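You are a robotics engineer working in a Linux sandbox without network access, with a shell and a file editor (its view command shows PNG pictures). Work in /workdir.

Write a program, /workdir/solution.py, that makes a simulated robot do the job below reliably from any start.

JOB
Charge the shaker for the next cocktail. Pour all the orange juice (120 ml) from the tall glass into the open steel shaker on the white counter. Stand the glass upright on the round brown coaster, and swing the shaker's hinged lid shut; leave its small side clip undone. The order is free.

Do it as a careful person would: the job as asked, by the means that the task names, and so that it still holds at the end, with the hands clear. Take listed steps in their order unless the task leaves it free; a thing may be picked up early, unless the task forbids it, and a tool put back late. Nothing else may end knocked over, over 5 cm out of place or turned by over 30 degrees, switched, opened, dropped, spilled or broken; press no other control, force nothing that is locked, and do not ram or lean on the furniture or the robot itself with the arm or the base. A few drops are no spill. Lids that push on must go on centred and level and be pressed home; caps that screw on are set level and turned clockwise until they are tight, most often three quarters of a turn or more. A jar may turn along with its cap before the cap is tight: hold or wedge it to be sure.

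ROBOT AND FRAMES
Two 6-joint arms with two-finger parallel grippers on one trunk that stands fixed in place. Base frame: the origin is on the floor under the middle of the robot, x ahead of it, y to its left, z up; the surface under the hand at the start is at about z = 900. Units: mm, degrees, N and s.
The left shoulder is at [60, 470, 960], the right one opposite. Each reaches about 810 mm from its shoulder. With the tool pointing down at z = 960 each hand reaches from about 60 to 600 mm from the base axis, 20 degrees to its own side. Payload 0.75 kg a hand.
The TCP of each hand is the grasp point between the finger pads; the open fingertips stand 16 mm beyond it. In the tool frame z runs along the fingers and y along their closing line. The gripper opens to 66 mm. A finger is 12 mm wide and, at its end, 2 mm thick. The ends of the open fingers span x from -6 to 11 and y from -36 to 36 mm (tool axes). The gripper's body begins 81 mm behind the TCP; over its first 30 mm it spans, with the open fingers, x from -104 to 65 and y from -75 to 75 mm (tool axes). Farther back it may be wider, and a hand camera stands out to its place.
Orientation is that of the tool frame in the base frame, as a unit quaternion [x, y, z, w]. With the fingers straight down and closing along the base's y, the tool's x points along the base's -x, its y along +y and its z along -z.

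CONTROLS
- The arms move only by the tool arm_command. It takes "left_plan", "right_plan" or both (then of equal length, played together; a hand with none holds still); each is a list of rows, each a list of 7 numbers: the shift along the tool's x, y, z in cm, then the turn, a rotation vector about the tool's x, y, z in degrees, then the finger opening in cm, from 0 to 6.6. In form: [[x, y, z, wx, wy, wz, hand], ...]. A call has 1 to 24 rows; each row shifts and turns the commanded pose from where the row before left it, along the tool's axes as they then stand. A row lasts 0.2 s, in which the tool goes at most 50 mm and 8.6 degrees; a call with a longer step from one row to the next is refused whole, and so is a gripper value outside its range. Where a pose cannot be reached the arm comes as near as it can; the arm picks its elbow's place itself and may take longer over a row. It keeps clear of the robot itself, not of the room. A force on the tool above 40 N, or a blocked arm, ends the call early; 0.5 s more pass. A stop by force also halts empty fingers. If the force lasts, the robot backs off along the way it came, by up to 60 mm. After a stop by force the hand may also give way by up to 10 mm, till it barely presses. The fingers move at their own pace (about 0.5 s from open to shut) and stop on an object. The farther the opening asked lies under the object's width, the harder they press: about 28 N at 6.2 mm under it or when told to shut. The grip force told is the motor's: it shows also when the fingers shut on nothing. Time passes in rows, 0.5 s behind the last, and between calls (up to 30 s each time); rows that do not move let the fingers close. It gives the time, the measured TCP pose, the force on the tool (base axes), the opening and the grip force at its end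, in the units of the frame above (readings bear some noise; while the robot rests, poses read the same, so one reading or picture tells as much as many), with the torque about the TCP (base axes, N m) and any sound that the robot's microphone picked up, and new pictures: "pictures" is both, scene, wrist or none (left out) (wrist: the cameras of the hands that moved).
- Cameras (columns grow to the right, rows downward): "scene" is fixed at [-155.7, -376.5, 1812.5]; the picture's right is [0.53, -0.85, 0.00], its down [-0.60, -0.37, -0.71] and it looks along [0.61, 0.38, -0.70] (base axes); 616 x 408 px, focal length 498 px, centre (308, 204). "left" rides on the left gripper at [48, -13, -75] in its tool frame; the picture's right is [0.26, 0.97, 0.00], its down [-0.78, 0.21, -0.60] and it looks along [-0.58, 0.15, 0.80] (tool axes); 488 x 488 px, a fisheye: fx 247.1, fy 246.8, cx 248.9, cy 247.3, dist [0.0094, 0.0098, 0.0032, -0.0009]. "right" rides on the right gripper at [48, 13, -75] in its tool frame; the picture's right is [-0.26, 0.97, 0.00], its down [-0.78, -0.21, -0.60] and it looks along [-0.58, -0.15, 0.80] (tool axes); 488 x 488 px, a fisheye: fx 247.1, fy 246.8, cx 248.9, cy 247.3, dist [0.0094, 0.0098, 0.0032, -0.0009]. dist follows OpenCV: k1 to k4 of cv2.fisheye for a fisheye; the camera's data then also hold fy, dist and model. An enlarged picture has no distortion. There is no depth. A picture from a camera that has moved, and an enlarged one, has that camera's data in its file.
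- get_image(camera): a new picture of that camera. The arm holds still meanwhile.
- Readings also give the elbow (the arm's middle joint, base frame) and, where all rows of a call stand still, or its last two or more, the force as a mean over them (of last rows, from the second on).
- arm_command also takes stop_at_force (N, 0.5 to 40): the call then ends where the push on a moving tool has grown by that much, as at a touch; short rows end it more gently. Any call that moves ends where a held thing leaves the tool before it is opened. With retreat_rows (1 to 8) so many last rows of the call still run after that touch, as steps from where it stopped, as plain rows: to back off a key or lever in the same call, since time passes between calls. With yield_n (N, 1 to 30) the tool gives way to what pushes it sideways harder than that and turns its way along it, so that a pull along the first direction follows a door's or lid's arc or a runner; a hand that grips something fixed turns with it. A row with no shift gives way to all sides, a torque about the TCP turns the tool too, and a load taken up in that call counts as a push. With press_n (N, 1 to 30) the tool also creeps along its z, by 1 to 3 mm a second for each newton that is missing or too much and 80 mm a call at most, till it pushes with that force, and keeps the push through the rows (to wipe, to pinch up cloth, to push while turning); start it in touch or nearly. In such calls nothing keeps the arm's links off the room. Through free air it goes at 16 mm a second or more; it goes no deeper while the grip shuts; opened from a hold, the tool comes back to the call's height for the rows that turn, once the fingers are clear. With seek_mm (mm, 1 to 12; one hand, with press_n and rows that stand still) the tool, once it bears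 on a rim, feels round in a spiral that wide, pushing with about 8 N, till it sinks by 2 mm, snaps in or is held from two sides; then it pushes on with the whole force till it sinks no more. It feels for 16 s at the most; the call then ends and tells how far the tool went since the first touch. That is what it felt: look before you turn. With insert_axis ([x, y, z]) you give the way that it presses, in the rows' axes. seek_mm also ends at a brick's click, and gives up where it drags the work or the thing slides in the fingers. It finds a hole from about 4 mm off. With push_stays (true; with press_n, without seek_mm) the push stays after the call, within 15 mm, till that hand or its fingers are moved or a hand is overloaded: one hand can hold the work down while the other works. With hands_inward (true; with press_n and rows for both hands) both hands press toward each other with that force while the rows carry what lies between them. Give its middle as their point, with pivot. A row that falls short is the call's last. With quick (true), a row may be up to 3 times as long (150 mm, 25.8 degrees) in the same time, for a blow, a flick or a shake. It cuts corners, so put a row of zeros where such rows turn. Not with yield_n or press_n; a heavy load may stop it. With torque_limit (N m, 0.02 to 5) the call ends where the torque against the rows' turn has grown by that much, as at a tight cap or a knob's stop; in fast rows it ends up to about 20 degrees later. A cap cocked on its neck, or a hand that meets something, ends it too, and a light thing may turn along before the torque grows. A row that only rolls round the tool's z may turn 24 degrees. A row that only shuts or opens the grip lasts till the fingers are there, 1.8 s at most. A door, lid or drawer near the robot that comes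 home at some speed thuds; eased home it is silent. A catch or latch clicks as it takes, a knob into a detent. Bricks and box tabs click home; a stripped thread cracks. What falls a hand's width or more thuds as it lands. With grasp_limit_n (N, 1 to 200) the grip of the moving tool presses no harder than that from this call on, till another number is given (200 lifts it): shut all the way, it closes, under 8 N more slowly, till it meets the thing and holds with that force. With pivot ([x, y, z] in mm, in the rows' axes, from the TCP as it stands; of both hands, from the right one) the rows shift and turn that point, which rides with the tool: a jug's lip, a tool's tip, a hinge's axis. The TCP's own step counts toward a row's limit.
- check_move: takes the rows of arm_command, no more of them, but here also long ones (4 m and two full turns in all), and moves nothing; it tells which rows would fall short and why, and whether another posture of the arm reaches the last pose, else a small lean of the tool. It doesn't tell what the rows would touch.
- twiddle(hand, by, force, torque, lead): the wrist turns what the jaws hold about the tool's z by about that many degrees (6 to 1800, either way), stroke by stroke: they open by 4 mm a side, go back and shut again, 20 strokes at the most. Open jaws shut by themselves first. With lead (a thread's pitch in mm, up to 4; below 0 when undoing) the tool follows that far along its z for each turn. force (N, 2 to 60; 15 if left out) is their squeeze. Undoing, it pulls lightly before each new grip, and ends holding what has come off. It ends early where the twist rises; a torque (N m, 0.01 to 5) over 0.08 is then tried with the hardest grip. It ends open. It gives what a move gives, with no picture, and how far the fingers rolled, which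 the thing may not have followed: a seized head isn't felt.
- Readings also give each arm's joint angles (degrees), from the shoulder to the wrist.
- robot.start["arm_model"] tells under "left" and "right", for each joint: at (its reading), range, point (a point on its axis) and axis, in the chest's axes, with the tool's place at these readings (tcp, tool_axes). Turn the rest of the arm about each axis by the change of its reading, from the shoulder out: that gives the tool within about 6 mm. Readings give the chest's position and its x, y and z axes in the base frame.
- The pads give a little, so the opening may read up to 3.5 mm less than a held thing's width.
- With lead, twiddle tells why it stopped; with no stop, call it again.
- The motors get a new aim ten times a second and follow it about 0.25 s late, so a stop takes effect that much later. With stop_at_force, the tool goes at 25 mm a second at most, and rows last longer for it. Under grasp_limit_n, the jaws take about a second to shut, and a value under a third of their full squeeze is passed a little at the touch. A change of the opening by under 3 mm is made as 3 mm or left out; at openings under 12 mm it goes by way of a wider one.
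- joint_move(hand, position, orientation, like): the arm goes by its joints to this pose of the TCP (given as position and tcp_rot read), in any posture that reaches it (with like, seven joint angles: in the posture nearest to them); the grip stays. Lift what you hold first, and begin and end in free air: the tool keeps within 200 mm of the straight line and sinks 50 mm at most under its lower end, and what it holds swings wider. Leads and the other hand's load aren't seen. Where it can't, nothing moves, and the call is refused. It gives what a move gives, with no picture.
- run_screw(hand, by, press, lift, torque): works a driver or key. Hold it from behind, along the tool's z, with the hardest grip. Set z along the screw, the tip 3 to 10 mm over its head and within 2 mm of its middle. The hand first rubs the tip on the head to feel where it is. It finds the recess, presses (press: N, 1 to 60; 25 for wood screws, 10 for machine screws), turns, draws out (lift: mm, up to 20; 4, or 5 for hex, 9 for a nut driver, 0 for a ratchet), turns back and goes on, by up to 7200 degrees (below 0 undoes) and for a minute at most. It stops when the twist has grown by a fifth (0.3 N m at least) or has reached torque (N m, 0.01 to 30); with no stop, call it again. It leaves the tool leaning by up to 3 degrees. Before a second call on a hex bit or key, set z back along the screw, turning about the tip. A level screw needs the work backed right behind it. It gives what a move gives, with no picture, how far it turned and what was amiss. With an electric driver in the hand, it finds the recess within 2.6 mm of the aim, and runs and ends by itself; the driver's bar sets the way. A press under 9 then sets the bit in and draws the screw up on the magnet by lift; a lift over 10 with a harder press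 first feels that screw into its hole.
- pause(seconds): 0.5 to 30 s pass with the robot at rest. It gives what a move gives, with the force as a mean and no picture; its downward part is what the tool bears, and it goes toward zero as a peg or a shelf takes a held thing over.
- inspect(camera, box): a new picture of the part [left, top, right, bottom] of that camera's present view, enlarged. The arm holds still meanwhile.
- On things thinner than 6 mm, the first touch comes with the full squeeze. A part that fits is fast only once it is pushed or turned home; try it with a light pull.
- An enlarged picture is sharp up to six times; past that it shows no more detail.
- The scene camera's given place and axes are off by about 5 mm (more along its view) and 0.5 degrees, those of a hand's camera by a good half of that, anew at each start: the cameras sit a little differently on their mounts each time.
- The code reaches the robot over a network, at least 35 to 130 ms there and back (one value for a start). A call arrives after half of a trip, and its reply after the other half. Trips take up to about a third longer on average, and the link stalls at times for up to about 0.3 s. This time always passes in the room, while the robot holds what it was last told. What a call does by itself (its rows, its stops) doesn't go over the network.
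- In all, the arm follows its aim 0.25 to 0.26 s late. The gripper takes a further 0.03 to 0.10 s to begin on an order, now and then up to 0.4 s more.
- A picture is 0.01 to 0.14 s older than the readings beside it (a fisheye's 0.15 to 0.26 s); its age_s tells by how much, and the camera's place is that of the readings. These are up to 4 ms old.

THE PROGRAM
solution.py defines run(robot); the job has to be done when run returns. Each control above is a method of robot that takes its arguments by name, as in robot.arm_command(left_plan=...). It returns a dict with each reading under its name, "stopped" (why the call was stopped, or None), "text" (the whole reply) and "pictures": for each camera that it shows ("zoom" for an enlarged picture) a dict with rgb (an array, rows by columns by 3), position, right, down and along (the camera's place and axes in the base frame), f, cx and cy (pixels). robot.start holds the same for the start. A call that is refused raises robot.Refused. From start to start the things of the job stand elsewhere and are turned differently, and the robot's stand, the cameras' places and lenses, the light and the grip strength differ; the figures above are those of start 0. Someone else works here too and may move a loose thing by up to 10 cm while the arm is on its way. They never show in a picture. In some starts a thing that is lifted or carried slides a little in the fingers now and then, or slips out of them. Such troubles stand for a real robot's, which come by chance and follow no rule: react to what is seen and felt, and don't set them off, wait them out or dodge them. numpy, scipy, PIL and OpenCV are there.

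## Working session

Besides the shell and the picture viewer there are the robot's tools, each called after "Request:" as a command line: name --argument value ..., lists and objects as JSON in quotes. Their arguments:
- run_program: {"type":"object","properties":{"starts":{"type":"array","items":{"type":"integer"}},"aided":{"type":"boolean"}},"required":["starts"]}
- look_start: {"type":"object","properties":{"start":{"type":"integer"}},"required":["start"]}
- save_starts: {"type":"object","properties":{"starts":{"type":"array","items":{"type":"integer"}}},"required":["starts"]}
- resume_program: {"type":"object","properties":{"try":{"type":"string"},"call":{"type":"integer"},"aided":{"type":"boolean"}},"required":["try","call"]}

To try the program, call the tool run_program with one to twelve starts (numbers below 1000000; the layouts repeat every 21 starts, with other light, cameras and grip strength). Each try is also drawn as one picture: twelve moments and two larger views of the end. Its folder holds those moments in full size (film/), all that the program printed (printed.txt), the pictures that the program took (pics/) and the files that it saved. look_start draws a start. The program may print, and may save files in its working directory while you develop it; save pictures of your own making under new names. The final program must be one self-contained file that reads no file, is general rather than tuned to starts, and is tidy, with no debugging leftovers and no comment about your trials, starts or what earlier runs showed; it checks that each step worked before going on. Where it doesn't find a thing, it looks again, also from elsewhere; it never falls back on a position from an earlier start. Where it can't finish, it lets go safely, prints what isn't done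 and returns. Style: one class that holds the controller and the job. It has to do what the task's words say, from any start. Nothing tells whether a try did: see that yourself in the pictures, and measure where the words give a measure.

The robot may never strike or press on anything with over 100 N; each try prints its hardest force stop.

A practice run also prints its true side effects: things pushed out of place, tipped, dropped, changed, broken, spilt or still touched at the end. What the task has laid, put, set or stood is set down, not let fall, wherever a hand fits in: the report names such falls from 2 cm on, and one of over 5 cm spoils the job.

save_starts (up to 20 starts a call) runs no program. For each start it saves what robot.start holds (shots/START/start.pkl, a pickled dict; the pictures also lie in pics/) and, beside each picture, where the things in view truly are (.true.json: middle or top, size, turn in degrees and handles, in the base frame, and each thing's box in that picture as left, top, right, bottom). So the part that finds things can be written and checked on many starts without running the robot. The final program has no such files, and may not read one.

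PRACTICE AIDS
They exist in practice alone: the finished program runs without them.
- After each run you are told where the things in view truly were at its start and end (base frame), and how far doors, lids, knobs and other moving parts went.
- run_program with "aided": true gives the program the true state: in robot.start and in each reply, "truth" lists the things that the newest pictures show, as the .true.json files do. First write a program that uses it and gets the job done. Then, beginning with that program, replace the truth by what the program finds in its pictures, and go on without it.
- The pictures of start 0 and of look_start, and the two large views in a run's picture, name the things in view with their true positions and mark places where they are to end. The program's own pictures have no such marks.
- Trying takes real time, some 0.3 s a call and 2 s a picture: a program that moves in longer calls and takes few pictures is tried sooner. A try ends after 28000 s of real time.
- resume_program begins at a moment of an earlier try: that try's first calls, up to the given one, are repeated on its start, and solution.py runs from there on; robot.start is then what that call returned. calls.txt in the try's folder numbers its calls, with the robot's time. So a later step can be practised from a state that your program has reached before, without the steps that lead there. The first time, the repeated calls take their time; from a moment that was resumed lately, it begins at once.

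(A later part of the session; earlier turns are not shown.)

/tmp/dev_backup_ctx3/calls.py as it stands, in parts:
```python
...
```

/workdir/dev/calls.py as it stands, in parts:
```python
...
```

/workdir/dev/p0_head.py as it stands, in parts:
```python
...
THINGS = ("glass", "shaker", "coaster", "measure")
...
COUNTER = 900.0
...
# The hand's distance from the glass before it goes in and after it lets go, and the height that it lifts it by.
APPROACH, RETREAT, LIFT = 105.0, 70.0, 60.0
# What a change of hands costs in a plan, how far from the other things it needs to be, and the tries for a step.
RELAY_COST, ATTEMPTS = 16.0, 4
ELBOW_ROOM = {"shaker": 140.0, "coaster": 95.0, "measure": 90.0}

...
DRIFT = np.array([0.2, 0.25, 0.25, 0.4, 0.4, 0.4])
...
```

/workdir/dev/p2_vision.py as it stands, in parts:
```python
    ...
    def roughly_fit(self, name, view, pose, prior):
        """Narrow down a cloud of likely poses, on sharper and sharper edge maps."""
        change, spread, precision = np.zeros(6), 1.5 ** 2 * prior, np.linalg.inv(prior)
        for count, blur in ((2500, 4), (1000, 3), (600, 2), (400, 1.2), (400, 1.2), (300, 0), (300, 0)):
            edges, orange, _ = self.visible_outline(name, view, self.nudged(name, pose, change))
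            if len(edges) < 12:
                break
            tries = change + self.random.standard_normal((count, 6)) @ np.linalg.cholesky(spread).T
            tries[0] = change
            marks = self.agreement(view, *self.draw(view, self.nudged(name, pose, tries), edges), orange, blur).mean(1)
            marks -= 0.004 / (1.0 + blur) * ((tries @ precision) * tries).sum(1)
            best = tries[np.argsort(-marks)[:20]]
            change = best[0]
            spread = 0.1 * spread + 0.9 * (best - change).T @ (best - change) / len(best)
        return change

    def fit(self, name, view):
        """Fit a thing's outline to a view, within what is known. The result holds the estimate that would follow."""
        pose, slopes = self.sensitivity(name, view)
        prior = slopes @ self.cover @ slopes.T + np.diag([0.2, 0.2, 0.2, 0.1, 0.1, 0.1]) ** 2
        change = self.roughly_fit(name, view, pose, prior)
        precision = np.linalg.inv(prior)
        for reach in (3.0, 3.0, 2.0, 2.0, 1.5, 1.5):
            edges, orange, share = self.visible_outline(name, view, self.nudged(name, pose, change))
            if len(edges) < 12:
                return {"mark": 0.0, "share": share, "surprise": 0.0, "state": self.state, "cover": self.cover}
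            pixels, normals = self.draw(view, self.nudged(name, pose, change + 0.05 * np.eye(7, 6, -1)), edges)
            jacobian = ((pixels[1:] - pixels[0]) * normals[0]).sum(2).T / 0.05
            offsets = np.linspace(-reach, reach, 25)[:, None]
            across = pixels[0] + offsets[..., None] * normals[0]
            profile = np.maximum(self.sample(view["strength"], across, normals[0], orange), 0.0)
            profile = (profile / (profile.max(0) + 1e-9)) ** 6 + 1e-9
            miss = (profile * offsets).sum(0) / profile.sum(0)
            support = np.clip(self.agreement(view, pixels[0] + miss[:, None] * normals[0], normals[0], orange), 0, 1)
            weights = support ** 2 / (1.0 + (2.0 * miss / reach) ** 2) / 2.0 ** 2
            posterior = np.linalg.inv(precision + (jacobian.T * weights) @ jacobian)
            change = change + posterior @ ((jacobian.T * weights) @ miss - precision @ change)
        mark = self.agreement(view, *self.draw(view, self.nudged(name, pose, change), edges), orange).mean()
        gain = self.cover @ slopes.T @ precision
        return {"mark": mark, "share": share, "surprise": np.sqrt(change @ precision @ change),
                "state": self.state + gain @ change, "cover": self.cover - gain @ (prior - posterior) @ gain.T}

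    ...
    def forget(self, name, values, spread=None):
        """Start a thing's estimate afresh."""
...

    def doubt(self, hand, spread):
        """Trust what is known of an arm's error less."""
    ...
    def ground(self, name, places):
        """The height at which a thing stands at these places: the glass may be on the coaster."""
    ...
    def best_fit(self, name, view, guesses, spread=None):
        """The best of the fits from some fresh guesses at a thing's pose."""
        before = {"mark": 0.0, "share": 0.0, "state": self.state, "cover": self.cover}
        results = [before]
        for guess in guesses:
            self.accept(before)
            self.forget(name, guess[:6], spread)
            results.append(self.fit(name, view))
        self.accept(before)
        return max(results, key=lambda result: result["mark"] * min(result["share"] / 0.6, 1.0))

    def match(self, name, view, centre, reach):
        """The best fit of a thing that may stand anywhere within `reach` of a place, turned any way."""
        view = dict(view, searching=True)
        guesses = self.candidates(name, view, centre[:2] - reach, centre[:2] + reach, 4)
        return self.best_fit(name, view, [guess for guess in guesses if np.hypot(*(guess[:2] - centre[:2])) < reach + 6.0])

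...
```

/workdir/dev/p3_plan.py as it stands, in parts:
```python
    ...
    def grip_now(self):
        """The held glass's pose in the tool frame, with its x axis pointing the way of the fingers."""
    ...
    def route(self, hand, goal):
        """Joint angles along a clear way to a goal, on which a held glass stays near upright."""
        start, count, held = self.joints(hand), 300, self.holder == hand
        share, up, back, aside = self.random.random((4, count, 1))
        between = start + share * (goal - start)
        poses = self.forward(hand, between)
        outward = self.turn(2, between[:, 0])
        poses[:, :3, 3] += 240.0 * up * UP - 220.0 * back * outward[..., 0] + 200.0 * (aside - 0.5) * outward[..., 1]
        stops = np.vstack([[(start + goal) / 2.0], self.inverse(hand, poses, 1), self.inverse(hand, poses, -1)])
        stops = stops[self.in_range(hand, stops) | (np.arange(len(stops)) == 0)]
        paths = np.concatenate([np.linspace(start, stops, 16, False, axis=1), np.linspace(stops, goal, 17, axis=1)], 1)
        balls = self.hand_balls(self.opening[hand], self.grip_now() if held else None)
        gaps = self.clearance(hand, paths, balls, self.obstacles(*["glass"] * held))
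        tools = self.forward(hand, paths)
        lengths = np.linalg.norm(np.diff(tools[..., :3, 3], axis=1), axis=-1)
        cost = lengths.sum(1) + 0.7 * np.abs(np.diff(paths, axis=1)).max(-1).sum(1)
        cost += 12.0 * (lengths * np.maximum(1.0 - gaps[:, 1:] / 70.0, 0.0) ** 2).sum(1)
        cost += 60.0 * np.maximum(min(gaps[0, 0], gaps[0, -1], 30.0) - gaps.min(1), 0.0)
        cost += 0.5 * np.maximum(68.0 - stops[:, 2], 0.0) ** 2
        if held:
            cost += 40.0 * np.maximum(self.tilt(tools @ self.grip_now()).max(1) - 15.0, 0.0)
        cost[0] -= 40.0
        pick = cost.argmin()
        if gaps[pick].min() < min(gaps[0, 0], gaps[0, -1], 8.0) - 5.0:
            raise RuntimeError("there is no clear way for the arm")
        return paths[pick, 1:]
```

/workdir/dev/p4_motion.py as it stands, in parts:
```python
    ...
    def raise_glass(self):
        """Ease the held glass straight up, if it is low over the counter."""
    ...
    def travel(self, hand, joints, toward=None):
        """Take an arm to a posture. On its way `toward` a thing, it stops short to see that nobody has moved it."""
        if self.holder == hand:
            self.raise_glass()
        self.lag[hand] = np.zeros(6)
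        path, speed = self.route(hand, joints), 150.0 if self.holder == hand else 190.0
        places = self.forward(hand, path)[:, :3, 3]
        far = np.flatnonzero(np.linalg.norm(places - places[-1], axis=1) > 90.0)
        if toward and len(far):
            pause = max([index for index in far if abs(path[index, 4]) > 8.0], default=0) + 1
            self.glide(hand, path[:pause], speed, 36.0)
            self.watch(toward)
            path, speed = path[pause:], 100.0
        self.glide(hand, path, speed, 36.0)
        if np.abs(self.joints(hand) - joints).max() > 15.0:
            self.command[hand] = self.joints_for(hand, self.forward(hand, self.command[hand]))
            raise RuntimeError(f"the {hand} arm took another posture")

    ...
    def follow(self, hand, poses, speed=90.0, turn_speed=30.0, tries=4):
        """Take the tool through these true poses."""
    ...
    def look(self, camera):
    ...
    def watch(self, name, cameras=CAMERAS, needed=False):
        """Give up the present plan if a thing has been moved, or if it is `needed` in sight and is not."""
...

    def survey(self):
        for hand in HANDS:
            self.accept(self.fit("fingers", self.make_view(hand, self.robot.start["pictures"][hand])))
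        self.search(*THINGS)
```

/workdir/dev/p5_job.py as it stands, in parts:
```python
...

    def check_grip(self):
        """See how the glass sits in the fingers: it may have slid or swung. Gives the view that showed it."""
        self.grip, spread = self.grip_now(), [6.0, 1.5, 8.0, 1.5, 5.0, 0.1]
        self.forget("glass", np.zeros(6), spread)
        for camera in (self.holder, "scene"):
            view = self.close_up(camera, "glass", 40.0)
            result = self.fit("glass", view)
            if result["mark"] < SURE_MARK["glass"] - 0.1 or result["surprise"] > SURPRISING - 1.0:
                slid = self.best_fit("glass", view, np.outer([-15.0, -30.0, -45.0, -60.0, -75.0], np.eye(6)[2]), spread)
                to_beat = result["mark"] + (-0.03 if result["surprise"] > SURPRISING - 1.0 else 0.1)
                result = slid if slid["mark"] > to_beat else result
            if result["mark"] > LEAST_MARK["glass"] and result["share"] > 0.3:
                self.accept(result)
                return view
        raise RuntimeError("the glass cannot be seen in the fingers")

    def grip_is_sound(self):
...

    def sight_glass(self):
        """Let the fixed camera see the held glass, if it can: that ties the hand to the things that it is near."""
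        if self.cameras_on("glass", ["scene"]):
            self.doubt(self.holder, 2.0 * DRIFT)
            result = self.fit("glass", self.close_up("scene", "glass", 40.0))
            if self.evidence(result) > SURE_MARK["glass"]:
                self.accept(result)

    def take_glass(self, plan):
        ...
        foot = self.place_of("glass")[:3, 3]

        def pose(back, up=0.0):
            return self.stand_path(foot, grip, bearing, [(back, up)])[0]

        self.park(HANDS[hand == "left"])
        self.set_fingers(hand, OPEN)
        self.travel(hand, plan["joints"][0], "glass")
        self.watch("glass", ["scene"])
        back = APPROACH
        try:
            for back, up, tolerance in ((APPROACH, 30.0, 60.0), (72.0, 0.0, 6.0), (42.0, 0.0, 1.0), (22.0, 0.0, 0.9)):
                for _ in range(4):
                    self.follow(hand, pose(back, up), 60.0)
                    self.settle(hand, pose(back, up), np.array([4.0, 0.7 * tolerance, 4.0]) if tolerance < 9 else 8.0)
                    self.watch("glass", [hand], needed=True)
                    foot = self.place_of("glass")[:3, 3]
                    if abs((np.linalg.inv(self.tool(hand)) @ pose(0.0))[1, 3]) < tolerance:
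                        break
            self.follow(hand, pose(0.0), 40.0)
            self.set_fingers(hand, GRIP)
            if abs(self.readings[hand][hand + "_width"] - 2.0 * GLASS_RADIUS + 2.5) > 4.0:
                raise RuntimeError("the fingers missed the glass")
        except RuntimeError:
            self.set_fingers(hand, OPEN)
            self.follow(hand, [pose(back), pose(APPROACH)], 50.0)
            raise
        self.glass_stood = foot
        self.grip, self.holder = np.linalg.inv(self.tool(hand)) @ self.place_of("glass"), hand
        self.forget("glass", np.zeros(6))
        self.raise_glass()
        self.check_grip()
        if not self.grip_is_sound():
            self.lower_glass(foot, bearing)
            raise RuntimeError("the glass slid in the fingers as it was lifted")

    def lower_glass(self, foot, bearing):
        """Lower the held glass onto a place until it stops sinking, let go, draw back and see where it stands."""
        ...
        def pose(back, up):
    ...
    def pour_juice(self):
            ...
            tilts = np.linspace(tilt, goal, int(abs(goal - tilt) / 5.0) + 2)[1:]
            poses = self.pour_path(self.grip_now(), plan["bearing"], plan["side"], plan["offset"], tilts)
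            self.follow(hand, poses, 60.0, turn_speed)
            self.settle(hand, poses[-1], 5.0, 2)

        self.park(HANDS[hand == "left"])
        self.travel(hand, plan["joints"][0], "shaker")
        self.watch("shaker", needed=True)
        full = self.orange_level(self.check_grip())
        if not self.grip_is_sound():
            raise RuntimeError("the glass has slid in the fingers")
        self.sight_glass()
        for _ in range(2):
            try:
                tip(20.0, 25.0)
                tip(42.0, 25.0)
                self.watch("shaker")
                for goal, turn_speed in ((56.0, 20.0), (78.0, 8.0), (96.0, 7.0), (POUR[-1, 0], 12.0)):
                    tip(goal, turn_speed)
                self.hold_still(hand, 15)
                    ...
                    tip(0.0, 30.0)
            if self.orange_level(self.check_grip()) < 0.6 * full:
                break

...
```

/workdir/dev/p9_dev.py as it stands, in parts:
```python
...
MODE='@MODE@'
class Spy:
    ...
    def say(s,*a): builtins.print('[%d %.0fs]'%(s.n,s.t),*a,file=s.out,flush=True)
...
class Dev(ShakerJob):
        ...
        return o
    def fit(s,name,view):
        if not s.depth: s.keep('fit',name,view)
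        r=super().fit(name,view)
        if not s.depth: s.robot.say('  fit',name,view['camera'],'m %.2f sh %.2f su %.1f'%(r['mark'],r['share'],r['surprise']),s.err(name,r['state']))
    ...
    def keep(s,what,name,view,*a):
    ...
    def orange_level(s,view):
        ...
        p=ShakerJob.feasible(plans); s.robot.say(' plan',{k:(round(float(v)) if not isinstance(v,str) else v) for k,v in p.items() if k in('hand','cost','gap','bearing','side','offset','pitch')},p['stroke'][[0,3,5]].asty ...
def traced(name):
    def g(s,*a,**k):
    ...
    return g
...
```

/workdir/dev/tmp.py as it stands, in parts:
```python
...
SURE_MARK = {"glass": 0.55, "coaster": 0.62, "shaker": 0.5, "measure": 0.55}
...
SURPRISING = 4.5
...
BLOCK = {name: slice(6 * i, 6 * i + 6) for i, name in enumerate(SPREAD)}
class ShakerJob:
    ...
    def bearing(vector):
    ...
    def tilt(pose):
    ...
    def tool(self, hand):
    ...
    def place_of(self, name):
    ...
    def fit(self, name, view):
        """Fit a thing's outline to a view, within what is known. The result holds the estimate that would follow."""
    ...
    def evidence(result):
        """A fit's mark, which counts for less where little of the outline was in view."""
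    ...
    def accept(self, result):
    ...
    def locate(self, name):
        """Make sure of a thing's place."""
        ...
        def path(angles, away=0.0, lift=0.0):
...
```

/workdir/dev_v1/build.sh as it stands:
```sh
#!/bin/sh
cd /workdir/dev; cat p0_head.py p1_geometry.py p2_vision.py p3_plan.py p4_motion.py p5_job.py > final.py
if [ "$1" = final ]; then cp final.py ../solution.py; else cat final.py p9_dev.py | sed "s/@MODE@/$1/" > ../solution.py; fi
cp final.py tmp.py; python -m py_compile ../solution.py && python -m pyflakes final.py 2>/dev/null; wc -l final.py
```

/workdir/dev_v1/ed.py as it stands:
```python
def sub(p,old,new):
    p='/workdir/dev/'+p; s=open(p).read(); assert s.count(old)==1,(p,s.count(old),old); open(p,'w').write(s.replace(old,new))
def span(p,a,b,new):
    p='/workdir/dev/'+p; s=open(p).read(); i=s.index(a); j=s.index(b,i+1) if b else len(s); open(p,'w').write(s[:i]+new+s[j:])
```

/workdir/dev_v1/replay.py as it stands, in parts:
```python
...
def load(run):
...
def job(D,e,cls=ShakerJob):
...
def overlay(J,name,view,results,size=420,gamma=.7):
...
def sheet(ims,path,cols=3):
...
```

```bash
cd /workdir
cd dev; cat > t_set.py <<'E'
import glob,pickle,os,numpy as np
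from replay import *
S=[]
for d in sorted(glob.glob('/workdir/runs/02[0145]_*')+glob.glob('/workdir/runs/013_*')):
    if not os.path.exists(d+'/log.pkl'): continue
    D=pickle.load(open(d+'/log.pkl','rb')); seen=set()
    for e in D['log']:
        if e['what']=='fit' and e['name']=='glass' and e['camera']!='scene' and not e['job']['holder']:
            sd=np.sqrt(np.diag(e['job']['cover'])[BLOCK[e['camera']]]).max()
            first=e['camera'] not in seen; seen.add(e['camera'])
            if first or (not e['job']['juice'] and sd>1.3): S.append((os.path.basename(d),dict(start=D['start']),e,first))
pickle.dump(S,open('/tmp/set.pkl','wb'))
print(len(S),sum(not s[2]['job']['juice'] for s in S))
for s in S:
    if not s[2]['job']['juice']: print(s[0],s[2]['n'],s[2]['camera'],s[3],np.sqrt(np.diag(s[2]['job']['cover'])[BLOCK[s[2]['camera']]]).round(1))
E
python t_set.py
```

```text
165 106
013_start11 54 right False [0.8 0.8 1.  1.6 1.4 1.4]
013_start13 57 right False [0.8 0.9 1.  1.7 1.5 1.5]
013_start14 68 right False [1.  1.  1.  1.6 1.5 1.5]
013_start15 58 right False [0.9 0.9 1.  1.6 1.4 1.4]
013_start16 56 right False [0.8 0.9 1.  1.3 1.4 1.3]
013_start17 58 right False [1.  0.9 0.9 1.5 1.4 1.4]
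013_start18 57 right False [0.9 1.  1.  1.6 1.5 1.5]
013_start20 58 right False [0.9 0.9 0.9 1.5 1.4 1.4]
013_start21 82 right False [0.9 0.9 1.  1.7 1.5 1.4]
013_start21 122 left True [0.5 0.7 0.8 0.8 0.8 0.8]
013_start21 126 right False [0.7 0.8 0.7 1.4 1.1 1. ]
013_start22 58 right False [0.8 0.8 0.9 1.5 1.3 1.4]
020_start12 60 left False [0.8 0.9 1.  1.7 1.5 1.6]
020_start12 67 right True [1.  0.9 0.9 2.1 1.9 2.1]
020_start12 70 right False [0.6 0.7 0.6 1.5 1.3 1. ]
020_start12 72 right False [0.6 0.5 0.6 1.5 0.9 0.9]
020_start19 60 right False [0.7 0.8 1.  1.3 1.4 1.3]
020_start21 84 right False [0.9 0.9 1.  1.7 1.5 1.5]
020_start23 55 right False [0.9 0.8 0.9 1.3 1.3 1.3]
020_start24 65 left False [0.8 0.9 1.1 1.5 1.5 1.5]
020_start24 72 right True [1.  0.9 0.9 2.1 1.9 2.1]
020_start24 74 right False [0.7 0.7 0.6 1.5 1.3 1. ]
020_start24 77 right False [0.6 0.6 0.6 1.5 1.1 0.9]
020_start25 75 left False [0.8 0.9 1.  1.7 1.5 1.5]
020_start25 82 right True [1.  0.9 0.8 1.3 1.3 1.5]
020_start26 64 right False [0.9 1.  1.1 1.8 1.6 1.6]
020_start27 61 right False [0.9 0.8 0.8 1.4 1.3 1.3]
020_start28 60 right False [0.9 0.9 0.9 1.6 1.4 1.4]
020_start29 102 left False [0.8 0.9 1.  1.6 1.4 1.5]
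020_start29 109 right True [1.  0.9 0.9 2.1 1.9 2.1]
020_start29 112 right False [0.7 0.7 0.6 1.5 1.2 1. ]
020_start29 116 right False [0.7 0.5 0.6 1.5 1.  0.9]
020_start30 60 right False [1.  1.  1.  1.6 1.5 1.5]
020_start35 61 right False [1.  0.9 0.9 1.5 1.4 1.3]
021_start31 67 right False [0.8 0.9 1.  1.6 1.4 1.5]
021_start32 55 right False [0.8 0.9 1.  1.7 1.4 1.5]
021_start33 57 right False [0.9 0.9 1.  1.7 1.5 1.4]
021_start34 61 right False [0.8 0.9 1.  1.6 1.4 1.5]
021_start36 55 right False [0.9 0.9 1.  1.6 1.4 1.4]
021_start37 54 right False [0.8 0.9 1.  1.3 1.4 1.3]
021_start38 68 right False [1.  1.  1.  1.7 1.5 1.5]
021_start39 56 right False [0.9 0.9 1.  1.6 1.4 1.4]
021_start40 62 right False [0.7 0.8 1.  1.6 1.4 1.4]
021_start41 57 right False [0.9 0.9 1.  1.6 1.4 1.4]
021_start42 68 right False [0.8 0.9 1.  1.5 1.4 1.4]
021_start43 57 left False [0.9 1.  1.  1.5 1.5 1.4]
021_start43 74 right True [1.  0.7 0.7 1.3 1.  1.5]
024_start1044 59 right False [0.9 0.9 1.  1.6 1.4 1.4]
024_start10953 61 right False [0.9 0.9 1.  1.7 1.4 1.4]
024_start12054 62 right False [0.8 0.9 1.  1.5 1.4 1.4]
024_start13155 62 right False [0.9 0.9 0.9 1.5 1.4 1.3]
024_start2145 105 left False [0.8 0.9 1.  1.6 1.4 1.5]
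024_start2145 112 right True [1.  0.9 0.9 2.1 1.9 2.1]
024_start2145 114 right False [0.7 0.7 0.6 1.5 1.3 1. ]
024_start2145 117 right False [0.6 0.6 0.6 1.5 1.1 0.9]
024_start3246 59 right False [0.9 0.9 1.  1.7 1.4 1.4]
024_start4347 58 right False [0.9 0.9 1.  1.6 1.4 1.4]
024_start5448 56 right False [0.9 0.9 0.9 1.5 1.4 1.3]
024_start6549 63 right False [0.9 0.9 1.  1.7 1.4 1.4]
024_start7650 59 right False [0.9 0.8 0.8 1.4 1.3 1.2]
024_start8751 60 right False [0.9 0.9 1.  1.7 1.4 1.4]
024_start9852 61 left False [0.8 0.9 1.  1.7 1.5 1.6]
024_start9852 68 right True [1.  0.9 0.9 2.1 1.9 2.1]
024_start9852 71 right False [0.7 0.7 0.6 1.5 1.3 1. ]
024_start9852 73 right False [0.6 0.6 0.6 1.5 1.1 0.9]
024_start9852 78 right False [0.6 0.5 0.6 1.5 1.  0.9]
024_start9852 80 right False [0.6 0.5 0.6 1.5 0.9 0.9]
024_start9852 84 right False [0.6 0.5 0.6 1.5 0.8 0.9]
024_start9852 101 right False [0.7 0.6 0.7 1.5 1.  1. ]
025_start12 70 left False [0.5 0.6 1.  1.4 1.1 1.4]
025_start12 79 right True [1.  0.9 0.9 2.1 1.9 2.1]
025_start12 82 right False [0.6 0.6 0.6 1.5 1.2 1. ]
025_start12 84 right False [0.6 0.5 0.5 1.5 0.9 0.9]
025_start2145 72 right True [1.  0.9 0.9 2.1 1.9 2.1]
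025_start2145 74 right False [1.  0.7 0.8 1.8 1.3 1.2]
025_start2145 83 right False [1.1 1.  1.1 2.1 1.8 1.6]
025_start2145 91 right False [1.3 1.3 1.3 2.5 2.2 2. ]
025_start2145 94 right False [0.8 0.8 0.7 1.9 1.6 1.5]
025_start2145 102 right False [1.  1.1 1.1 2.3 2.  2. ]
025_start2145 133 right False [1.2 1.5 1.4 2.7 2.5 2.4]
025_start2145 141 right False [1.4 1.7 1.6 3.  2.8 2.7]
025_start2145 150 right False [1.4 1.5 1.5 2.8 2.5 2.5]
025_start2145 154 right False [1.1 1.  0.8 2.3 1.8 1.6]
025_start2145 162 right False [1.2 1.3 1.1 2.7 2.2 2. ]
025_start2145 165 right False [1.  1.  0.8 2.4 1.7 1.7]
025_start24 64 left False [0.5 0.9 0.9 1.4 1.3 1.4]
025_start24 73 right True [1.  0.9 0.9 2.1 1.9 2.1]
025_start24 76 right False [0.7 0.7 0.6 1.5 1.3 1. ]
025_start24 79 right False [0.6 0.5 0.6 1.5 1.  0.9]
025_start25 81 right True [1.  0.9 0.8 1.3 1.3 1.5]
025_start26 70 right False [0.5 0.6 0.8 1.4 1.4 1.3]
025_start29 71 left False [0.6 0.7 0.7 1.6 0.9 1.3]
025_start29 80 right True [1.  0.9 0.9 2.1 1.9 2.1]
025_start29 83 right False [0.7 0.7 0.6 1.5 1.2 1. ]
025_start29 85 right False [0.7 0.5 0.6 1.4 0.9 0.9]
025_start37 101 right False [0.5 0.6 0.7 1.3 1.  1.2]
025_start4 64 left False [0.6 0.5 0.8 1.2 1.4 1.1]
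025_start4 73 right True [1.  0.9 0.9 2.1 1.9 2.1]
025_start4 76 right False [0.6 0.6 0.6 1.6 1.3 1.1]
025_start4 84 right False [0.8 1.  1.  2.  1.8 1.7]
025_start4 87 right False [0.6 0.7 0.7 1.8 1.5 1.3]
025_start4 91 right False [0.6 0.6 0.6 1.7 1.  1.2]
025_start4 93 right False [0.4 0.5 0.6 1.4 0.8 0.9]
025_start4 113 right False [0.4 0.8 0.8 1.6 1.4 1.4]
025_start43 67 left False [0.5 0.7 0.9 1.2 1.4 1.1]
025_start43 83 right True [1.  0.7 0.7 1.3 1.  1.5]
```

```bash
cd /workdir/dev; cat > t_first.py <<'E'
import pickle,time,sys
from replay import *
S=[s for s in pickle.load(open('/tmp/set.pkl','rb')) if s[3] and not s[2]['job']['juice']]
for run,D,e,_ in S:
    J,v=job(D,e); h=e['camera']; out=[]; t=time.time()
    for seed in range(8):
        J.random=np.random.default_rng(seed); r=J.fit('glass',v); out.append('%.2f/%.1f'%(r['mark'],r['surprise']))
    t=(time.time()-t)/8
    L=[]
    for nm in ('coaster','shaker','measure'):
        if nm in J.known:
            r=J.fit(nm,v); L.append('%s %.2f sh%.2f su%.1f'%(nm[:2],r['mark'],r['share'],r['surprise']))
    print(run,e['n'],' '.join(out),'%.2fs'%t,'|',' '.join(L))
E
python t_first.py
```

```text
013_start21 122 0.74/2.5 0.74/2.5 0.74/2.5 0.74/2.5 0.74/2.5 0.74/2.5 0.74/2.5 0.74/2.5 0.08s | co 0.90 sh0.69 su0.2 sh 0.00 sh0.00 su0.0 me 0.00 sh0.00 su0.0
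020_start12 67 0.43/3.8 0.59/2.6 0.39/4.0 0.40/4.0 0.59/2.6 0.42/3.8 0.43/3.8 0.59/2.6 0.09s | co 0.00 sh0.00 su0.0 sh 0.66 sh0.72 su3.0 me 0.61 sh0.63 su2.0
020_start24 72 0.46/2.4 0.46/2.4 0.46/2.4 0.46/2.4 0.46/2.4 0.45/2.4 0.46/2.4 0.46/2.4 0.09s | co 0.92 sh0.39 su1.4 sh 0.77 sh0.41 su2.1 me 0.69 sh1.00 su1.7
020_start25 82 0.54/1.1 0.55/1.1 0.56/1.1 0.55/1.1 0.54/1.1 0.54/1.1 0.54/1.1 0.55/1.1 0.10s | co 0.76 sh0.56 su1.0 sh 0.66 sh0.34 su0.9 me 0.40 sh1.00 su0.4
020_start29 109 0.59/1.7 0.59/1.7 0.59/1.7 0.59/1.7 0.59/1.7 0.59/1.7 0.59/1.7 0.59/1.7 0.11s | co 0.00 sh0.12 su0.0 sh 0.56 sh0.79 su2.1 me 0.00 sh0.00 su0.0
021_start43 74 0.63/0.7 0.63/0.8 0.63/0.7 0.63/0.7 0.63/0.8 0.63/0.7 0.63/0.7 0.63/0.7 0.10s | co 0.93 sh1.00 su1.7 sh 0.55 sh0.84 su0.7 me 0.63 sh1.00 su0.4
024_start2145 112 0.41/2.0 0.41/2.0 0.41/2.0 0.41/2.0 0.39/5.1 0.40/2.0 0.40/2.0 0.40/2.0 0.09s | co 0.83 sh0.39 su1.4 sh 0.78 sh0.40 su2.0 me 0.61 sh1.00 su1.9
024_start9852 68 0.42/2.2 0.42/2.2 0.42/2.2 0.42/2.2 0.42/2.2 0.42/2.2 0.42/2.2 0.42/2.2 0.09s | co 0.89 sh0.41 su1.5 sh 0.78 sh0.41 su2.2 me 0.55 sh1.00 su2.0
025_start12 79 0.54/4.2 0.66/2.7 0.54/4.1 0.51/4.2 0.66/2.7 0.52/4.2 0.67/2.7 0.66/2.6 0.09s | co 0.00 sh0.00 su0.0 sh 0.68 sh0.72 su3.3 me 0.62 sh0.73 su2.0
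025_start2145 72 0.39/4.6 0.43/2.1 0.42/4.6 0.42/4.6 0.39/4.6 0.41/4.6 0.43/2.1 0.43/2.1 0.09s | co 0.86 sh0.66 su2.0 sh 0.50 sh0.44 su1.3 me 0.52 sh1.00 su1.9
025_start24 73 0.47/2.3 0.47/2.3 0.47/2.3 0.47/2.3 0.47/2.3 0.47/2.3 0.47/2.3 0.47/2.3 0.09s | co 0.00 sh0.22 su0.0 sh 0.77 sh0.46 su2.1 me 0.63 sh1.00 su1.7
025_start25 81 0.52/0.8 0.52/0.9 0.52/0.8 0.52/0.9 0.53/0.9 0.52/0.8 0.53/0.9 0.52/0.8 0.09s | co 0.82 sh0.59 su0.9 sh 0.63 sh0.34 su1.3 me 0.39 sh1.00 su0.3
025_start29 80 0.66/1.9 0.66/1.9 0.66/1.9 0.66/1.9 0.66/1.9 0.66/1.9 0.66/1.9 0.66/1.9 0.09s | co 0.00 sh0.00 su0.0 sh 0.63 sh0.26 su1.6 me 0.00 sh0.00 su0.0
025_start4 73 0.40/3.8 0.56/2.2 0.38/3.6 0.56/2.2 0.38/3.4 0.56/2.2 0.55/2.2 0.56/2.2 0.09s | co 0.93 sh1.00 su2.0 sh 0.59 sh0.89 su3.0 me 0.40 sh0.45 su3.9
025_start43 83 0.70/0.9 0.70/0.9 0.70/0.9 0.70/0.9 0.69/0.9 0.70/0.9 0.70/0.9 0.70/0.9 0.08s | co 0.91 sh0.61 su1.6 sh 0.72 sh0.84 su1.1 me 0.00 sh0.00 su0.0
```

```bash
cd /workdir/dev; cat > t_first.py <<'E'
import pickle,time,sys
from replay import *
S=[s for s in pickle.load(open('/tmp/set.pkl','rb')) if s[3] and not s[2]['job']['juice']]
ims=[]
for run,D,e,_ in S:
    out=[]
    for seed in range(8):
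        J,v=job(D,e); J.random=np.random.default_rng(seed); L=[]
        for nm in ('coaster','shaker','measure'):
            if nm in J.known:
                r=J.fit(nm,v)
                if J.evidence(r)>SURE_MARK[nm] and r['surprise']<SURPRISING: J.accept(r); L.append(nm[:2])
        r=J.fit('glass',v); out.append('%.2f/%.1f'%(r['mark'],r['surprise']))
    print(run,e['n'],' '.join(out),L)
    ims.append(overlay(J,'glass',v,[r['state']],330))
sheet(ims,'/tmp/replay.png',5)
E
python t_first.py
```

```text
013_start21 122 0.74/2.6 0.73/2.6 0.74/2.6 0.74/2.6 0.73/2.6 0.73/2.6 0.74/2.6 0.74/2.6 ['co']
020_start12 67 0.52/2.2 0.52/2.2 0.53/2.2 0.52/2.2 0.52/2.3 0.52/2.2 0.52/2.2 0.52/2.2 ['sh']
020_start24 72 0.43/0.6 0.43/0.6 0.43/0.6 0.43/0.6 0.43/0.6 0.43/0.6 0.43/0.6 0.43/0.6 ['co', 'sh', 'me']
020_start25 82 0.54/0.9 0.54/0.9 0.54/0.9 0.54/0.9 0.54/0.8 0.54/0.8 0.55/0.8 0.54/0.9 ['co', 'sh', 'me']
020_start29 109 0.57/1.5 0.57/1.5 0.57/1.5 0.57/1.5 0.57/1.5 0.57/1.5 0.57/1.5 0.57/1.5 ['sh']
021_start43 74 0.64/1.6 0.64/1.6 0.64/1.6 0.64/1.7 0.64/1.6 0.64/1.7 0.64/1.6 0.64/1.6 ['co', 'sh', 'me']
024_start2145 112 0.38/1.1 0.38/1.1 0.39/1.1 0.38/1.1 0.38/1.1 0.38/1.1 0.38/1.1 0.38/1.1 ['co', 'sh', 'me']
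024_start9852 68 0.39/1.4 0.39/1.4 0.39/1.4 0.39/1.4 0.39/1.4 0.39/1.4 0.39/1.4 0.39/1.4 ['co', 'sh', 'me']
025_start12 79 0.56/1.5 0.60/3.5 0.57/1.5 0.57/1.5 0.57/1.5 0.57/1.5 0.56/1.5 0.56/1.5 ['sh']
025_start2145 72 0.43/2.2 0.42/2.2 0.42/2.2 0.42/2.2 0.42/2.2 0.43/2.2 0.42/2.2 0.42/2.2 ['co']
025_start24 73 0.47/1.2 0.48/1.2 0.47/1.2 0.47/1.2 0.47/1.2 0.47/1.2 0.47/1.2 0.47/1.3 ['sh', 'me']
025_start25 81 0.55/0.5 0.55/0.5 0.55/0.5 0.55/0.5 0.55/0.5 0.55/0.5 0.55/0.5 0.55/0.5 ['co', 'sh', 'me']
025_start29 80 0.65/1.9 0.66/1.9 0.66/1.9 0.66/1.9 0.66/1.9 0.65/1.9 0.66/1.9 0.66/1.9 []
025_start4 73 0.57/1.4 0.57/1.3 0.57/1.4 0.57/1.4 0.57/1.3 0.57/1.4 0.57/1.3 0.57/1.4 ['co', 'sh', 'me']
025_start43 83 0.69/0.5 0.69/0.5 0.69/0.5 0.69/0.5 0.69/0.5 0.69/0.5 0.69/0.5 0.69/0.5 ['co', 'sh']
```

View /tmp/replay.png

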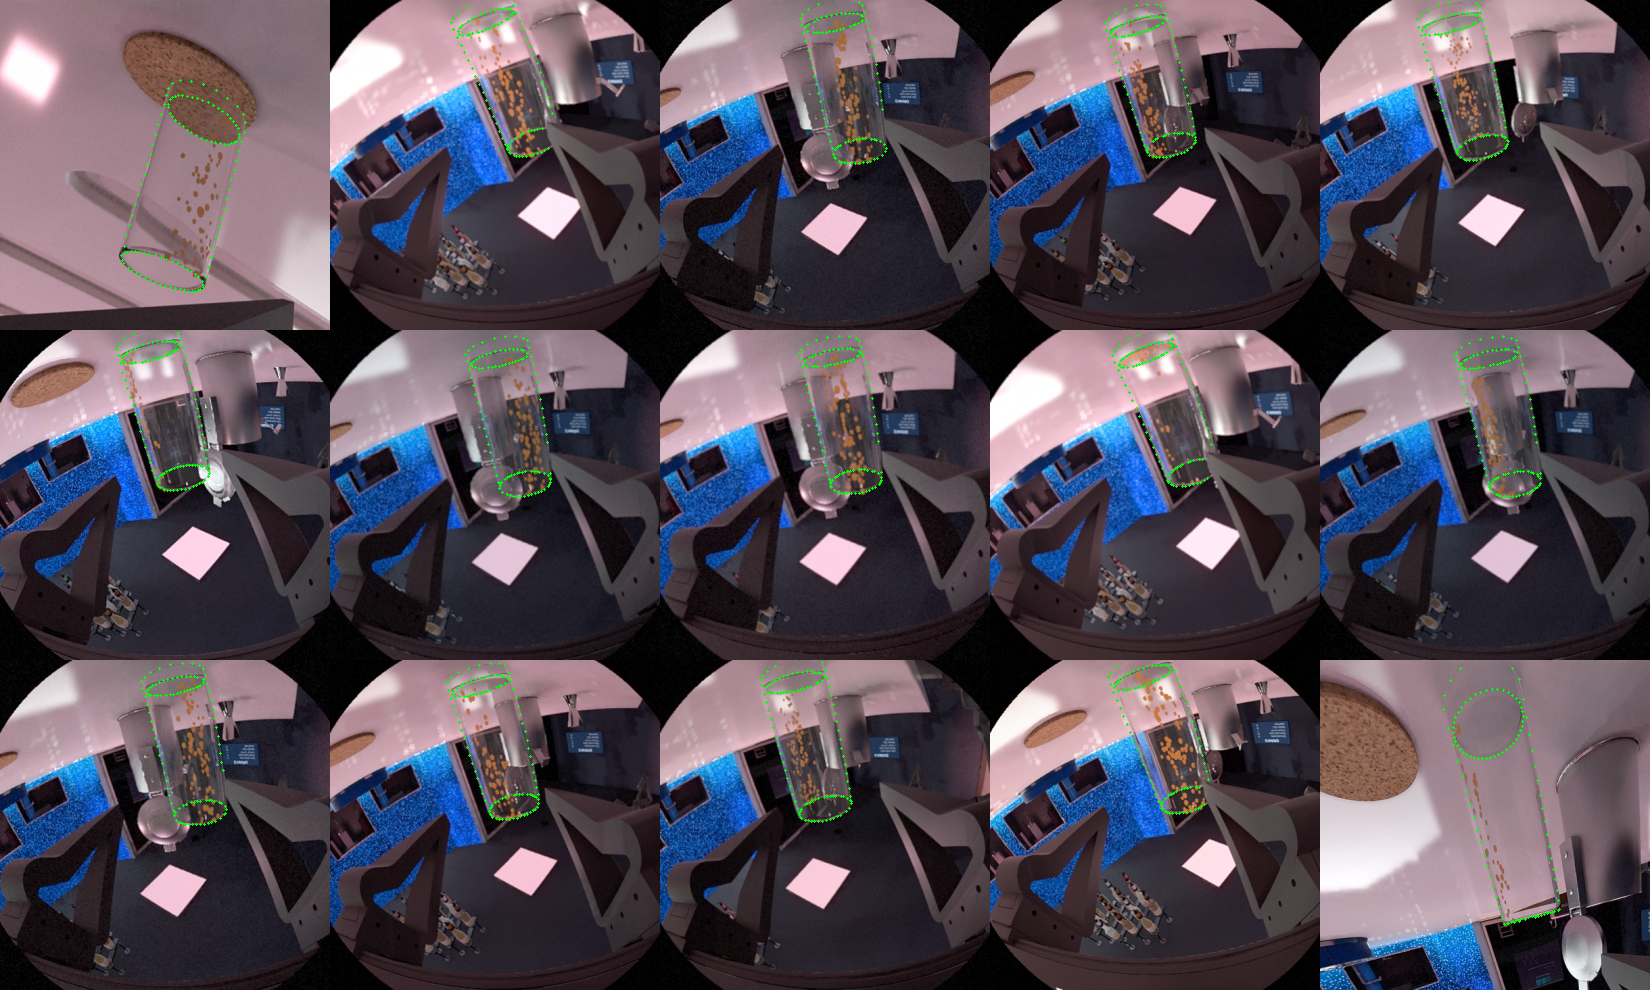

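```bash
cd /workdir/dev; python t_gz.py 025_start24:52-65 | cut -c1-200; sed -n '/\[5[0-9] /p;/\[6[0-6] /p' ../runs/025_start24/dev.txt | cut -c1-150; sed -n '/\[3[0-9] /p;/\[8[0-6] /p' ../runs/025_start19/dev.txt | cut -c1-190; python calls.py 025_start19 32-40;  python calls.py 025_start19 81-86
```

```text
025_start24
52 get_image None  [([367.0, -47.0, 1034.0], 1)] 
53 inspect None  [([367.0, -48.0, 1034.0], 1)] 
54 arm_command 76.0 (3, [359.1, -63.3, 1018.9], 57.9, 33.5, [1.0, -2.0, 4.0]) [([367.0, -50.0, 1019.0], 1)] 
55 arm_command 76.9 (2, [360.1, -62.0, 1014.8], 57.9, 32.7, [1.0, -2.0, 3.0]) [([368.0, -49.0, 1015.0], 1)] 
56 arm_command 78.7 (6, [359.9, -62.3, 985.2], 57.9, 33.3, [2.0, -1.0, 4.0]) [([368.0, -49.0, 985.0], 1)] 
57 arm_command 79.8 (3, [360.1, -62.2, 978.9], 57.9, 32.9, [2.0, -1.0, 4.0]) [([368.0, -49.0, 979.0], 1)] 
58 arm_command 81.0 (3, [358.4, -63.0, 976.7], 57.9, 33.0, [0.0, -3.0, 5.0]) [([367.0, -50.0, 976.0], 1)] 
59 arm_command 82.1 (3, [359.0, -62.7, 975.4], 57.9, 33.4, [2.0, -2.0, 5.0]) [([367.0, -49.0, 975.0], 0)] 
60 arm_command 83.5 (4, [358.9, -63.0, 975.4], 57.9, 33.2, [-3.0, 2.0, 8.0]) [([367.0, -49.0, 975.0], 0)] 
61 arm_command 84.4 (2, [359.5, -62.6, 975.6], 57.9, 33.2, [-0.0, 1.0, -3.0]) [([368.0, -49.0, 975.0], 1)] 
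62 arm_command 85.8 (3, [360.5, -62.2, 975.6], 65.9, 0.1, [-1.0, 1.0, -3.0]) [([368.0, -50.0, 975.0], 0)] 
63 arm_command 88.5 (11, [327.4, -0.4, 989.8], 65.9, 0.1, [7.0, -14.0, -7.0]) [([365.0, -43.0, 975.0], 0)] 
64 get_image None  [([365.0, -43.0, 975.0], 0)] 
65 arm_command 92.1 (14, [289.1, 174.8, 1051.4], 65.9, 0.0, [8.0, -11.0, 1.0]) [([365.0, -43.0, 975.0], 0)] 
[51 75s]  travel left [-59  20 102   0 -24   0] off [ 0.1 -0.6 -0.1 -0.1  0.5  0.9]
[51 75s] lower_glass
[52 75s]   fit glass left m 0.77 sh 0.89 su 0.2 err [ 4 -2  6] tilt 1/1
[53 75s]   fit glass scene m 0.87 sh 0.33 su 0.4 err [4 0 2] tilt 1/1
[63 88s] TRUTH moved glass [368.0, -50.0, 975.0] [365.0, -43.0, 975.0] yaw 5.0 -7.0 tilt 0
[64 88s]   fit glass left m 0.59 sh 1.00 su 1.0 err [ 4 -1  0] tilt 0/0
[66 96s]  travel left [  1 -19  90  -3 108   0] off [ 0.1 -0.3 -0.4  0.  -0.1  0.4]
[32 34s]   fit glass right m 0.60 sh 0.95 su 0.4 err [-4  4  2] tilt 1/0
[33 34s]   fit shaker scene m 0.71 sh 1.00 su 0.6 err [-3  2 -1] yaw 1
[33 34s]   lid read 95.0 true 95.0
[33 34s]  plan {'cost': 14, 'hand': 'right', 'gap': 13, 'bearing': 104, 'side': -90, 'offset': -9}  [ 57  21  78  92  47 -97] [53 29 70 99 56 15]
[34 37s] STOP arm_command stopped in row 4 (right hand): the force on the tool passed its limit at 40 N (the reading
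[82 152s]   fit glass right m 0.67 sh 1.00 su 1.0 err [0 5 0] tilt 0/0
[83 155s] TEXT right hand out of reach, approached as far as the arm can: row 11 (row 11: the arm can't take that pose from this posture; short by 5.0 mm and 1.0 degrees)
[85 164s]  travel right [  0 -19  90   0 110   0] off [-0.9 -0.6 -0.5  1.   0.5 -0.5]
[86 164s]   fit glass scene m 0.71 sh 1.00 su 1.2 err [-3  5  0] tilt 0/0
34 36.9 r rows14 q [51, 37, 75, 64, -21, -60] p [540, 29, 1011] F [-8, -9, -2] w 58.0 STOP 
35 41.9 r rows22 q [51, 29, 76, 61, -18, -57] p [528, 25, 1095] F [11, 13, -10] w 58.0  
36 46.9 r rows22 q [50, 24, 80, 61, -10, -58] p [510, 18, 1106] F [3, 4, -1] w 58.0  
37 51.8 r rows22 q [49, 18, 83, 43, -2, -41] p [487, 8, 1134] F [7, 10, -8] w 58.0  
38 56.8 r rows22 q [47, 12, 88, 82, 6, -81] p [460, -5, 1147] F [8, 10, -8] w 58.0  
39 61.8 r rows22 q [46, 7, 92, 78, 15, -79] p [429, -18, 1163] F [15, 14, -3] w 58.0  
40 66.8 r rows22 q [44, 0, 97, 78, 24, -80] p [386, -37, 1189] F [9, 12, -4] w 58.0  
81 151.9 r rows11 q [42, 10, 131, -2, -48, 1] p [429, -132, 998] F [11, 10, -7] w 66.0  
83 155.0 r rows14 q [42, -13, 128, 15, -2, -10] p [391, -170, 1057] F [-1, 3, -10] w 66.0  
84 159.3 r rows19 q [42, -26, 124, -12, 34, 20] p [347, -239, 1079] F [3, 1, -10] w 66.0  
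85 163.7 r rows19 q [-1, -20, 90, 1, 109, 0] p [298, -470, 1163] F [-9, 1, -13] w 66.0  
```

```bash
cd /workdir/dev; cp -r /workdir/dev /tmp/dev_e5 2>/dev/null; cat > e6.py <<'E'
from ed import *
sub('p2_vision.py','''        """Narrow down a cloud of likely poses, on sharper and sharper edge maps."""
        change, spread, precision = np.zeros(6), 1.5 ** 2 * prior, np.linalg.inv(prior)
''','''        """Narrow down a cloud of likely poses, on sharper and sharper edge maps. Gives a mark and the change."""
        change, spread, precision, marks = np.zeros(6), 1.5 ** 2 * prior, np.linalg.inv(prior), [-1.0]
''')
sub('p2_vision.py','''(best - change) / len(best)
        return change
''','''(best - change) / len(best)
        return max(marks), change
''')
sub('p2_vision.py','''    def fit(self, name, view):
''','''    def fit(self, name, view, tries=3):
''')
sub('p2_vision.py','''        change = self.roughly_fit(name, view, pose, prior)
''','''        _, change = max((self.roughly_fit(name, view, pose, prior) for _ in range(tries)), key=lambda found: found[0])
''')
sub('p2_vision.py','''            results.append(self.fit(name, view))
''','''            results.append(self.fit(name, view, 1))
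''')
sub('p2_vision.py','''        view = dict(view, searching=True)
        guesses''','''        view = dict(view, searching=reach > 20.0)
        guesses''')
sub('p9_dev.py','''    def fit(s,name,view):
        if not s.depth: s.keep('fit',name,view)
        r=super().fit(name,view)''','''    def fit(s,name,view,*a):
        if not s.depth: s.keep('fit',name,view)
        r=super().fit(name,view,*a)''')
sub('p3_plan.py','''        if held:
            cost += 40.0 * np.maximum(self.tilt(tools @ self.grip_now()).max(1) - 15.0, 0.0)
''','''        if held:
            glass = tools @ self.grip_now()
            sideways = np.linalg.norm(np.diff(glass[..., :2, 3], axis=1), axis=-1)
            low = np.maximum(COUNTER + CARRY_HEIGHT - np.minimum(glass[:, :-1, 2, 3], glass[:, 1:, 2, 3]), 0.0)
            cost += 0.6 * (sideways * low).sum(1) + 40.0 * np.maximum(self.tilt(glass).max(1) - 15.0, 0.0)
''')
sub('p3_plan.py','''on which a held glass stays near upright."""''','''on which a held glass stays high and near upright."""''')
sub('p0_head.py','''APPROACH, RETREAT, LIFT = 105.0, 70.0, 60.0
''','''APPROACH, RETREAT, LIFT = 105.0, 70.0, 60.0
# Carried this high, a glass that slides in the fingers is not dragged over the counter.
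CARRY_HEIGHT = 110.0
''')
sub('p4_motion.py','''        if self.holder == hand:
            self.raise_glass()
        self.lag''','''        if self.holder == hand:
            self.mind_glass()
            self.raise_glass()
        self.lag''')
sub('p4_motion.py','''    def survey(self):
''','''    def take_bearings(self, hand):
        """The things that stand about are easier to see than the glass, and show how far off the arm is."""
        view = self.look(hand)
        for name in THINGS:
            if name in self.known - {"glass"}:
                result = self.fit(name, view)
                if self.evidence(result) > SURE_MARK[name] and result["surprise"] < SURPRISING:
                    self.accept(result)
        self.doubt(hand, DRIFT)

    def survey(self):
''')
sub('p5_job.py','''    def sight_glass(self):
''','''    def mind_glass(self):
        """Look at the held glass. If it has slid far and is low over the counter, stand it there to take it anew."""
        self.check_grip()
        glass = self.place_of("glass")
        if not self.grip_is_sound() and glass[2, 3] < COUNTER + 0.7 * LIFT:
            foot = np.append(glass[:2, 3], self.ground("glass", glass[:2, 3]))
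            self.lower_glass(foot, self.bearing(self.tool(self.holder)[:3, 2]))
            raise RuntimeError("the glass slid in the fingers")

    def sight_glass(self):
''')
sub('p5_job.py','''        self.watch("glass", ["scene"])
        back = APPROACH
''','''        self.watch("glass", ["scene"])
        self.take_bearings(hand)
        back = APPROACH
''')
sub('p5_job.py','''            self.follow(hand, [pose(back), pose(APPROACH)], 50.0)
            raise
''','''            self.follow(hand, [pose(back), pose(APPROACH)], 50.0)
            self.forget(hand, np.zeros(6))
            raise
''')
sub('p5_job.py','''        self.raise_glass()
        self.check_grip()
        if not self.grip_is_sound():
            self.lower_glass(foot, bearing)
            raise RuntimeError("the glass slid in the fingers as it was lifted")
''','''        self.raise_glass()
        self.mind_glass()
''')
E
PYTHONPATH=. python e6.py && ./build.sh && cat t_plan2.py | head -60; cat stub.py
```

```text
1324 final.py
from t_plan import *
for n in range(21):
    J=setup(n); h='right'; s=J.place_of('shaker'); d=s[:3,3]-S.SHOULDER[h]; dl=s[:3,3]-S.SHOULDER['left']
    o='%2d R%4.0f L%4.0f hinge %4.0f gl R%4.0f L%4.0f co R%4.0f'%(n,np.hypot(*d[:2]),np.hypot(*dl[:2]),(J.bearing(s[:3,1])-J.bearing(d)+180)%360-180,*[np.hypot(*(J.place_of(k)[:3,3]-S.SHOULDER[hh])[:2]) for k,hh in (('glass','right'),('glass','left'),('coaster','right'))])
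    for b in (0,7,14):
        G=J.grip_for(b)
        aside, side = J.options(np.arange(-64.0, 65.0, 4.0), np.outer([-1, 1], [30,40,50.0, 64.0, 78.0, 90.0, 104.0,120]).ravel())
        P=J.pour_path(G,J.bearing(d)+aside,side,S.POUR[:,0]); q=np.concatenate([J.inverse(h,P,f) for f in (-1,1)])
        r=(q[...,2]>24).all(1); q=q[r]; gap=J.clearance(h,q,J.hand_balls(5.8,G),J.obstacles('glass')).min(1) if len(q) else np.zeros(0)
        lim=((q>S.JOINT_LOW)&(q<S.JOINT_HIGH)).all((1,2))&(np.abs(np.diff(q,axis=1)).max((1,2))<50); w=(np.abs(q[...,4])>11).all(1)
        m=lambda k: gap[k].max() if k.any() else -99
        o+=' | n%4d %3.0f lim%3.0f w%3.0f'%(len(q),m(gap>-99),m(lim),m(lim&w))
    print(o)
import pickle,sys,numpy as np,importlib.util
class Stub:
    class Refused(Exception): pass
    def __init__(s,n): s.start=pickle.load(open(f'/workdir/shots/{n}/start.pkl','rb'))
def load(path='/workdir/solution.py'):
    sp=importlib.util.spec_from_file_location('sol',path); m=importlib.util.module_from_spec(sp); sp.loader.exec_module(m); return m
```

```bash
cd /workdir/dev; cat > e7.py <<'E'
from ed import *
sub('p5_job.py','''    def check_grip(self):
        """See how the glass sits in the fingers: it may have slid or swung. Gives the view that showed it."""''','''    def check_grip(self, needed=False):
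        """See how the glass sits in the fingers: it may have slid or swung. Gives the view that showed it."""''')
sub('p5_job.py','''        raise RuntimeError("the glass cannot be seen in the fingers")
''','''        if needed:
            raise RuntimeError("the glass cannot be seen in the fingers")
        return None
''')
sub('p5_job.py','''        full = self.orange_level(self.check_grip())''','''        full = self.orange_level(self.check_grip(needed=True))''')
sub('p5_job.py','''            if self.orange_level(self.check_grip()) <''','''            if self.orange_level(self.check_grip(needed=True)) <''')
sub('p9_dev.py','''def traced(name):''','''    def locate(s,name):
        super().locate(name)
        if MODE!='mover': return
        import inspect,zlib
        who=inspect.stack()[1].function; key=(name,who)
        if not hasattr(s,'rng'): s.rng=np.random.default_rng(zlib.crc32(s.robot.start['pictures']['scene']['rgb'].tobytes())); s.did=set()
        if key in s.did or not (key in(('glass','hold_for'),('shaker','shut_lid')) or s.holder and key in(('shaker','pour_juice'),('coaster','stand_glass'))): return
        s.did.add(key); p=s.place_of(name)[:2,3]
        for _ in range(200):
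            a=s.rng.random()*6.283; d=s.rng.uniform(35,100)*np.array([np.cos(a),np.sin(a)])
            if p[0]+d[0]>300 and all(np.linalg.norm(p+d-s.place_of(o)[:2,3])>115 for o in s.known-{name} if not(o=='glass' and s.holder)): break
        s.state[BLOCK[name].start:BLOCK[name].start+2]+=d; s.robot.say('PRINT fake move',name,who,d.round())
def traced(name):''')
E
PYTHONPATH=. python e7.py && ./build.sh
```

```text
1326 final.py
```

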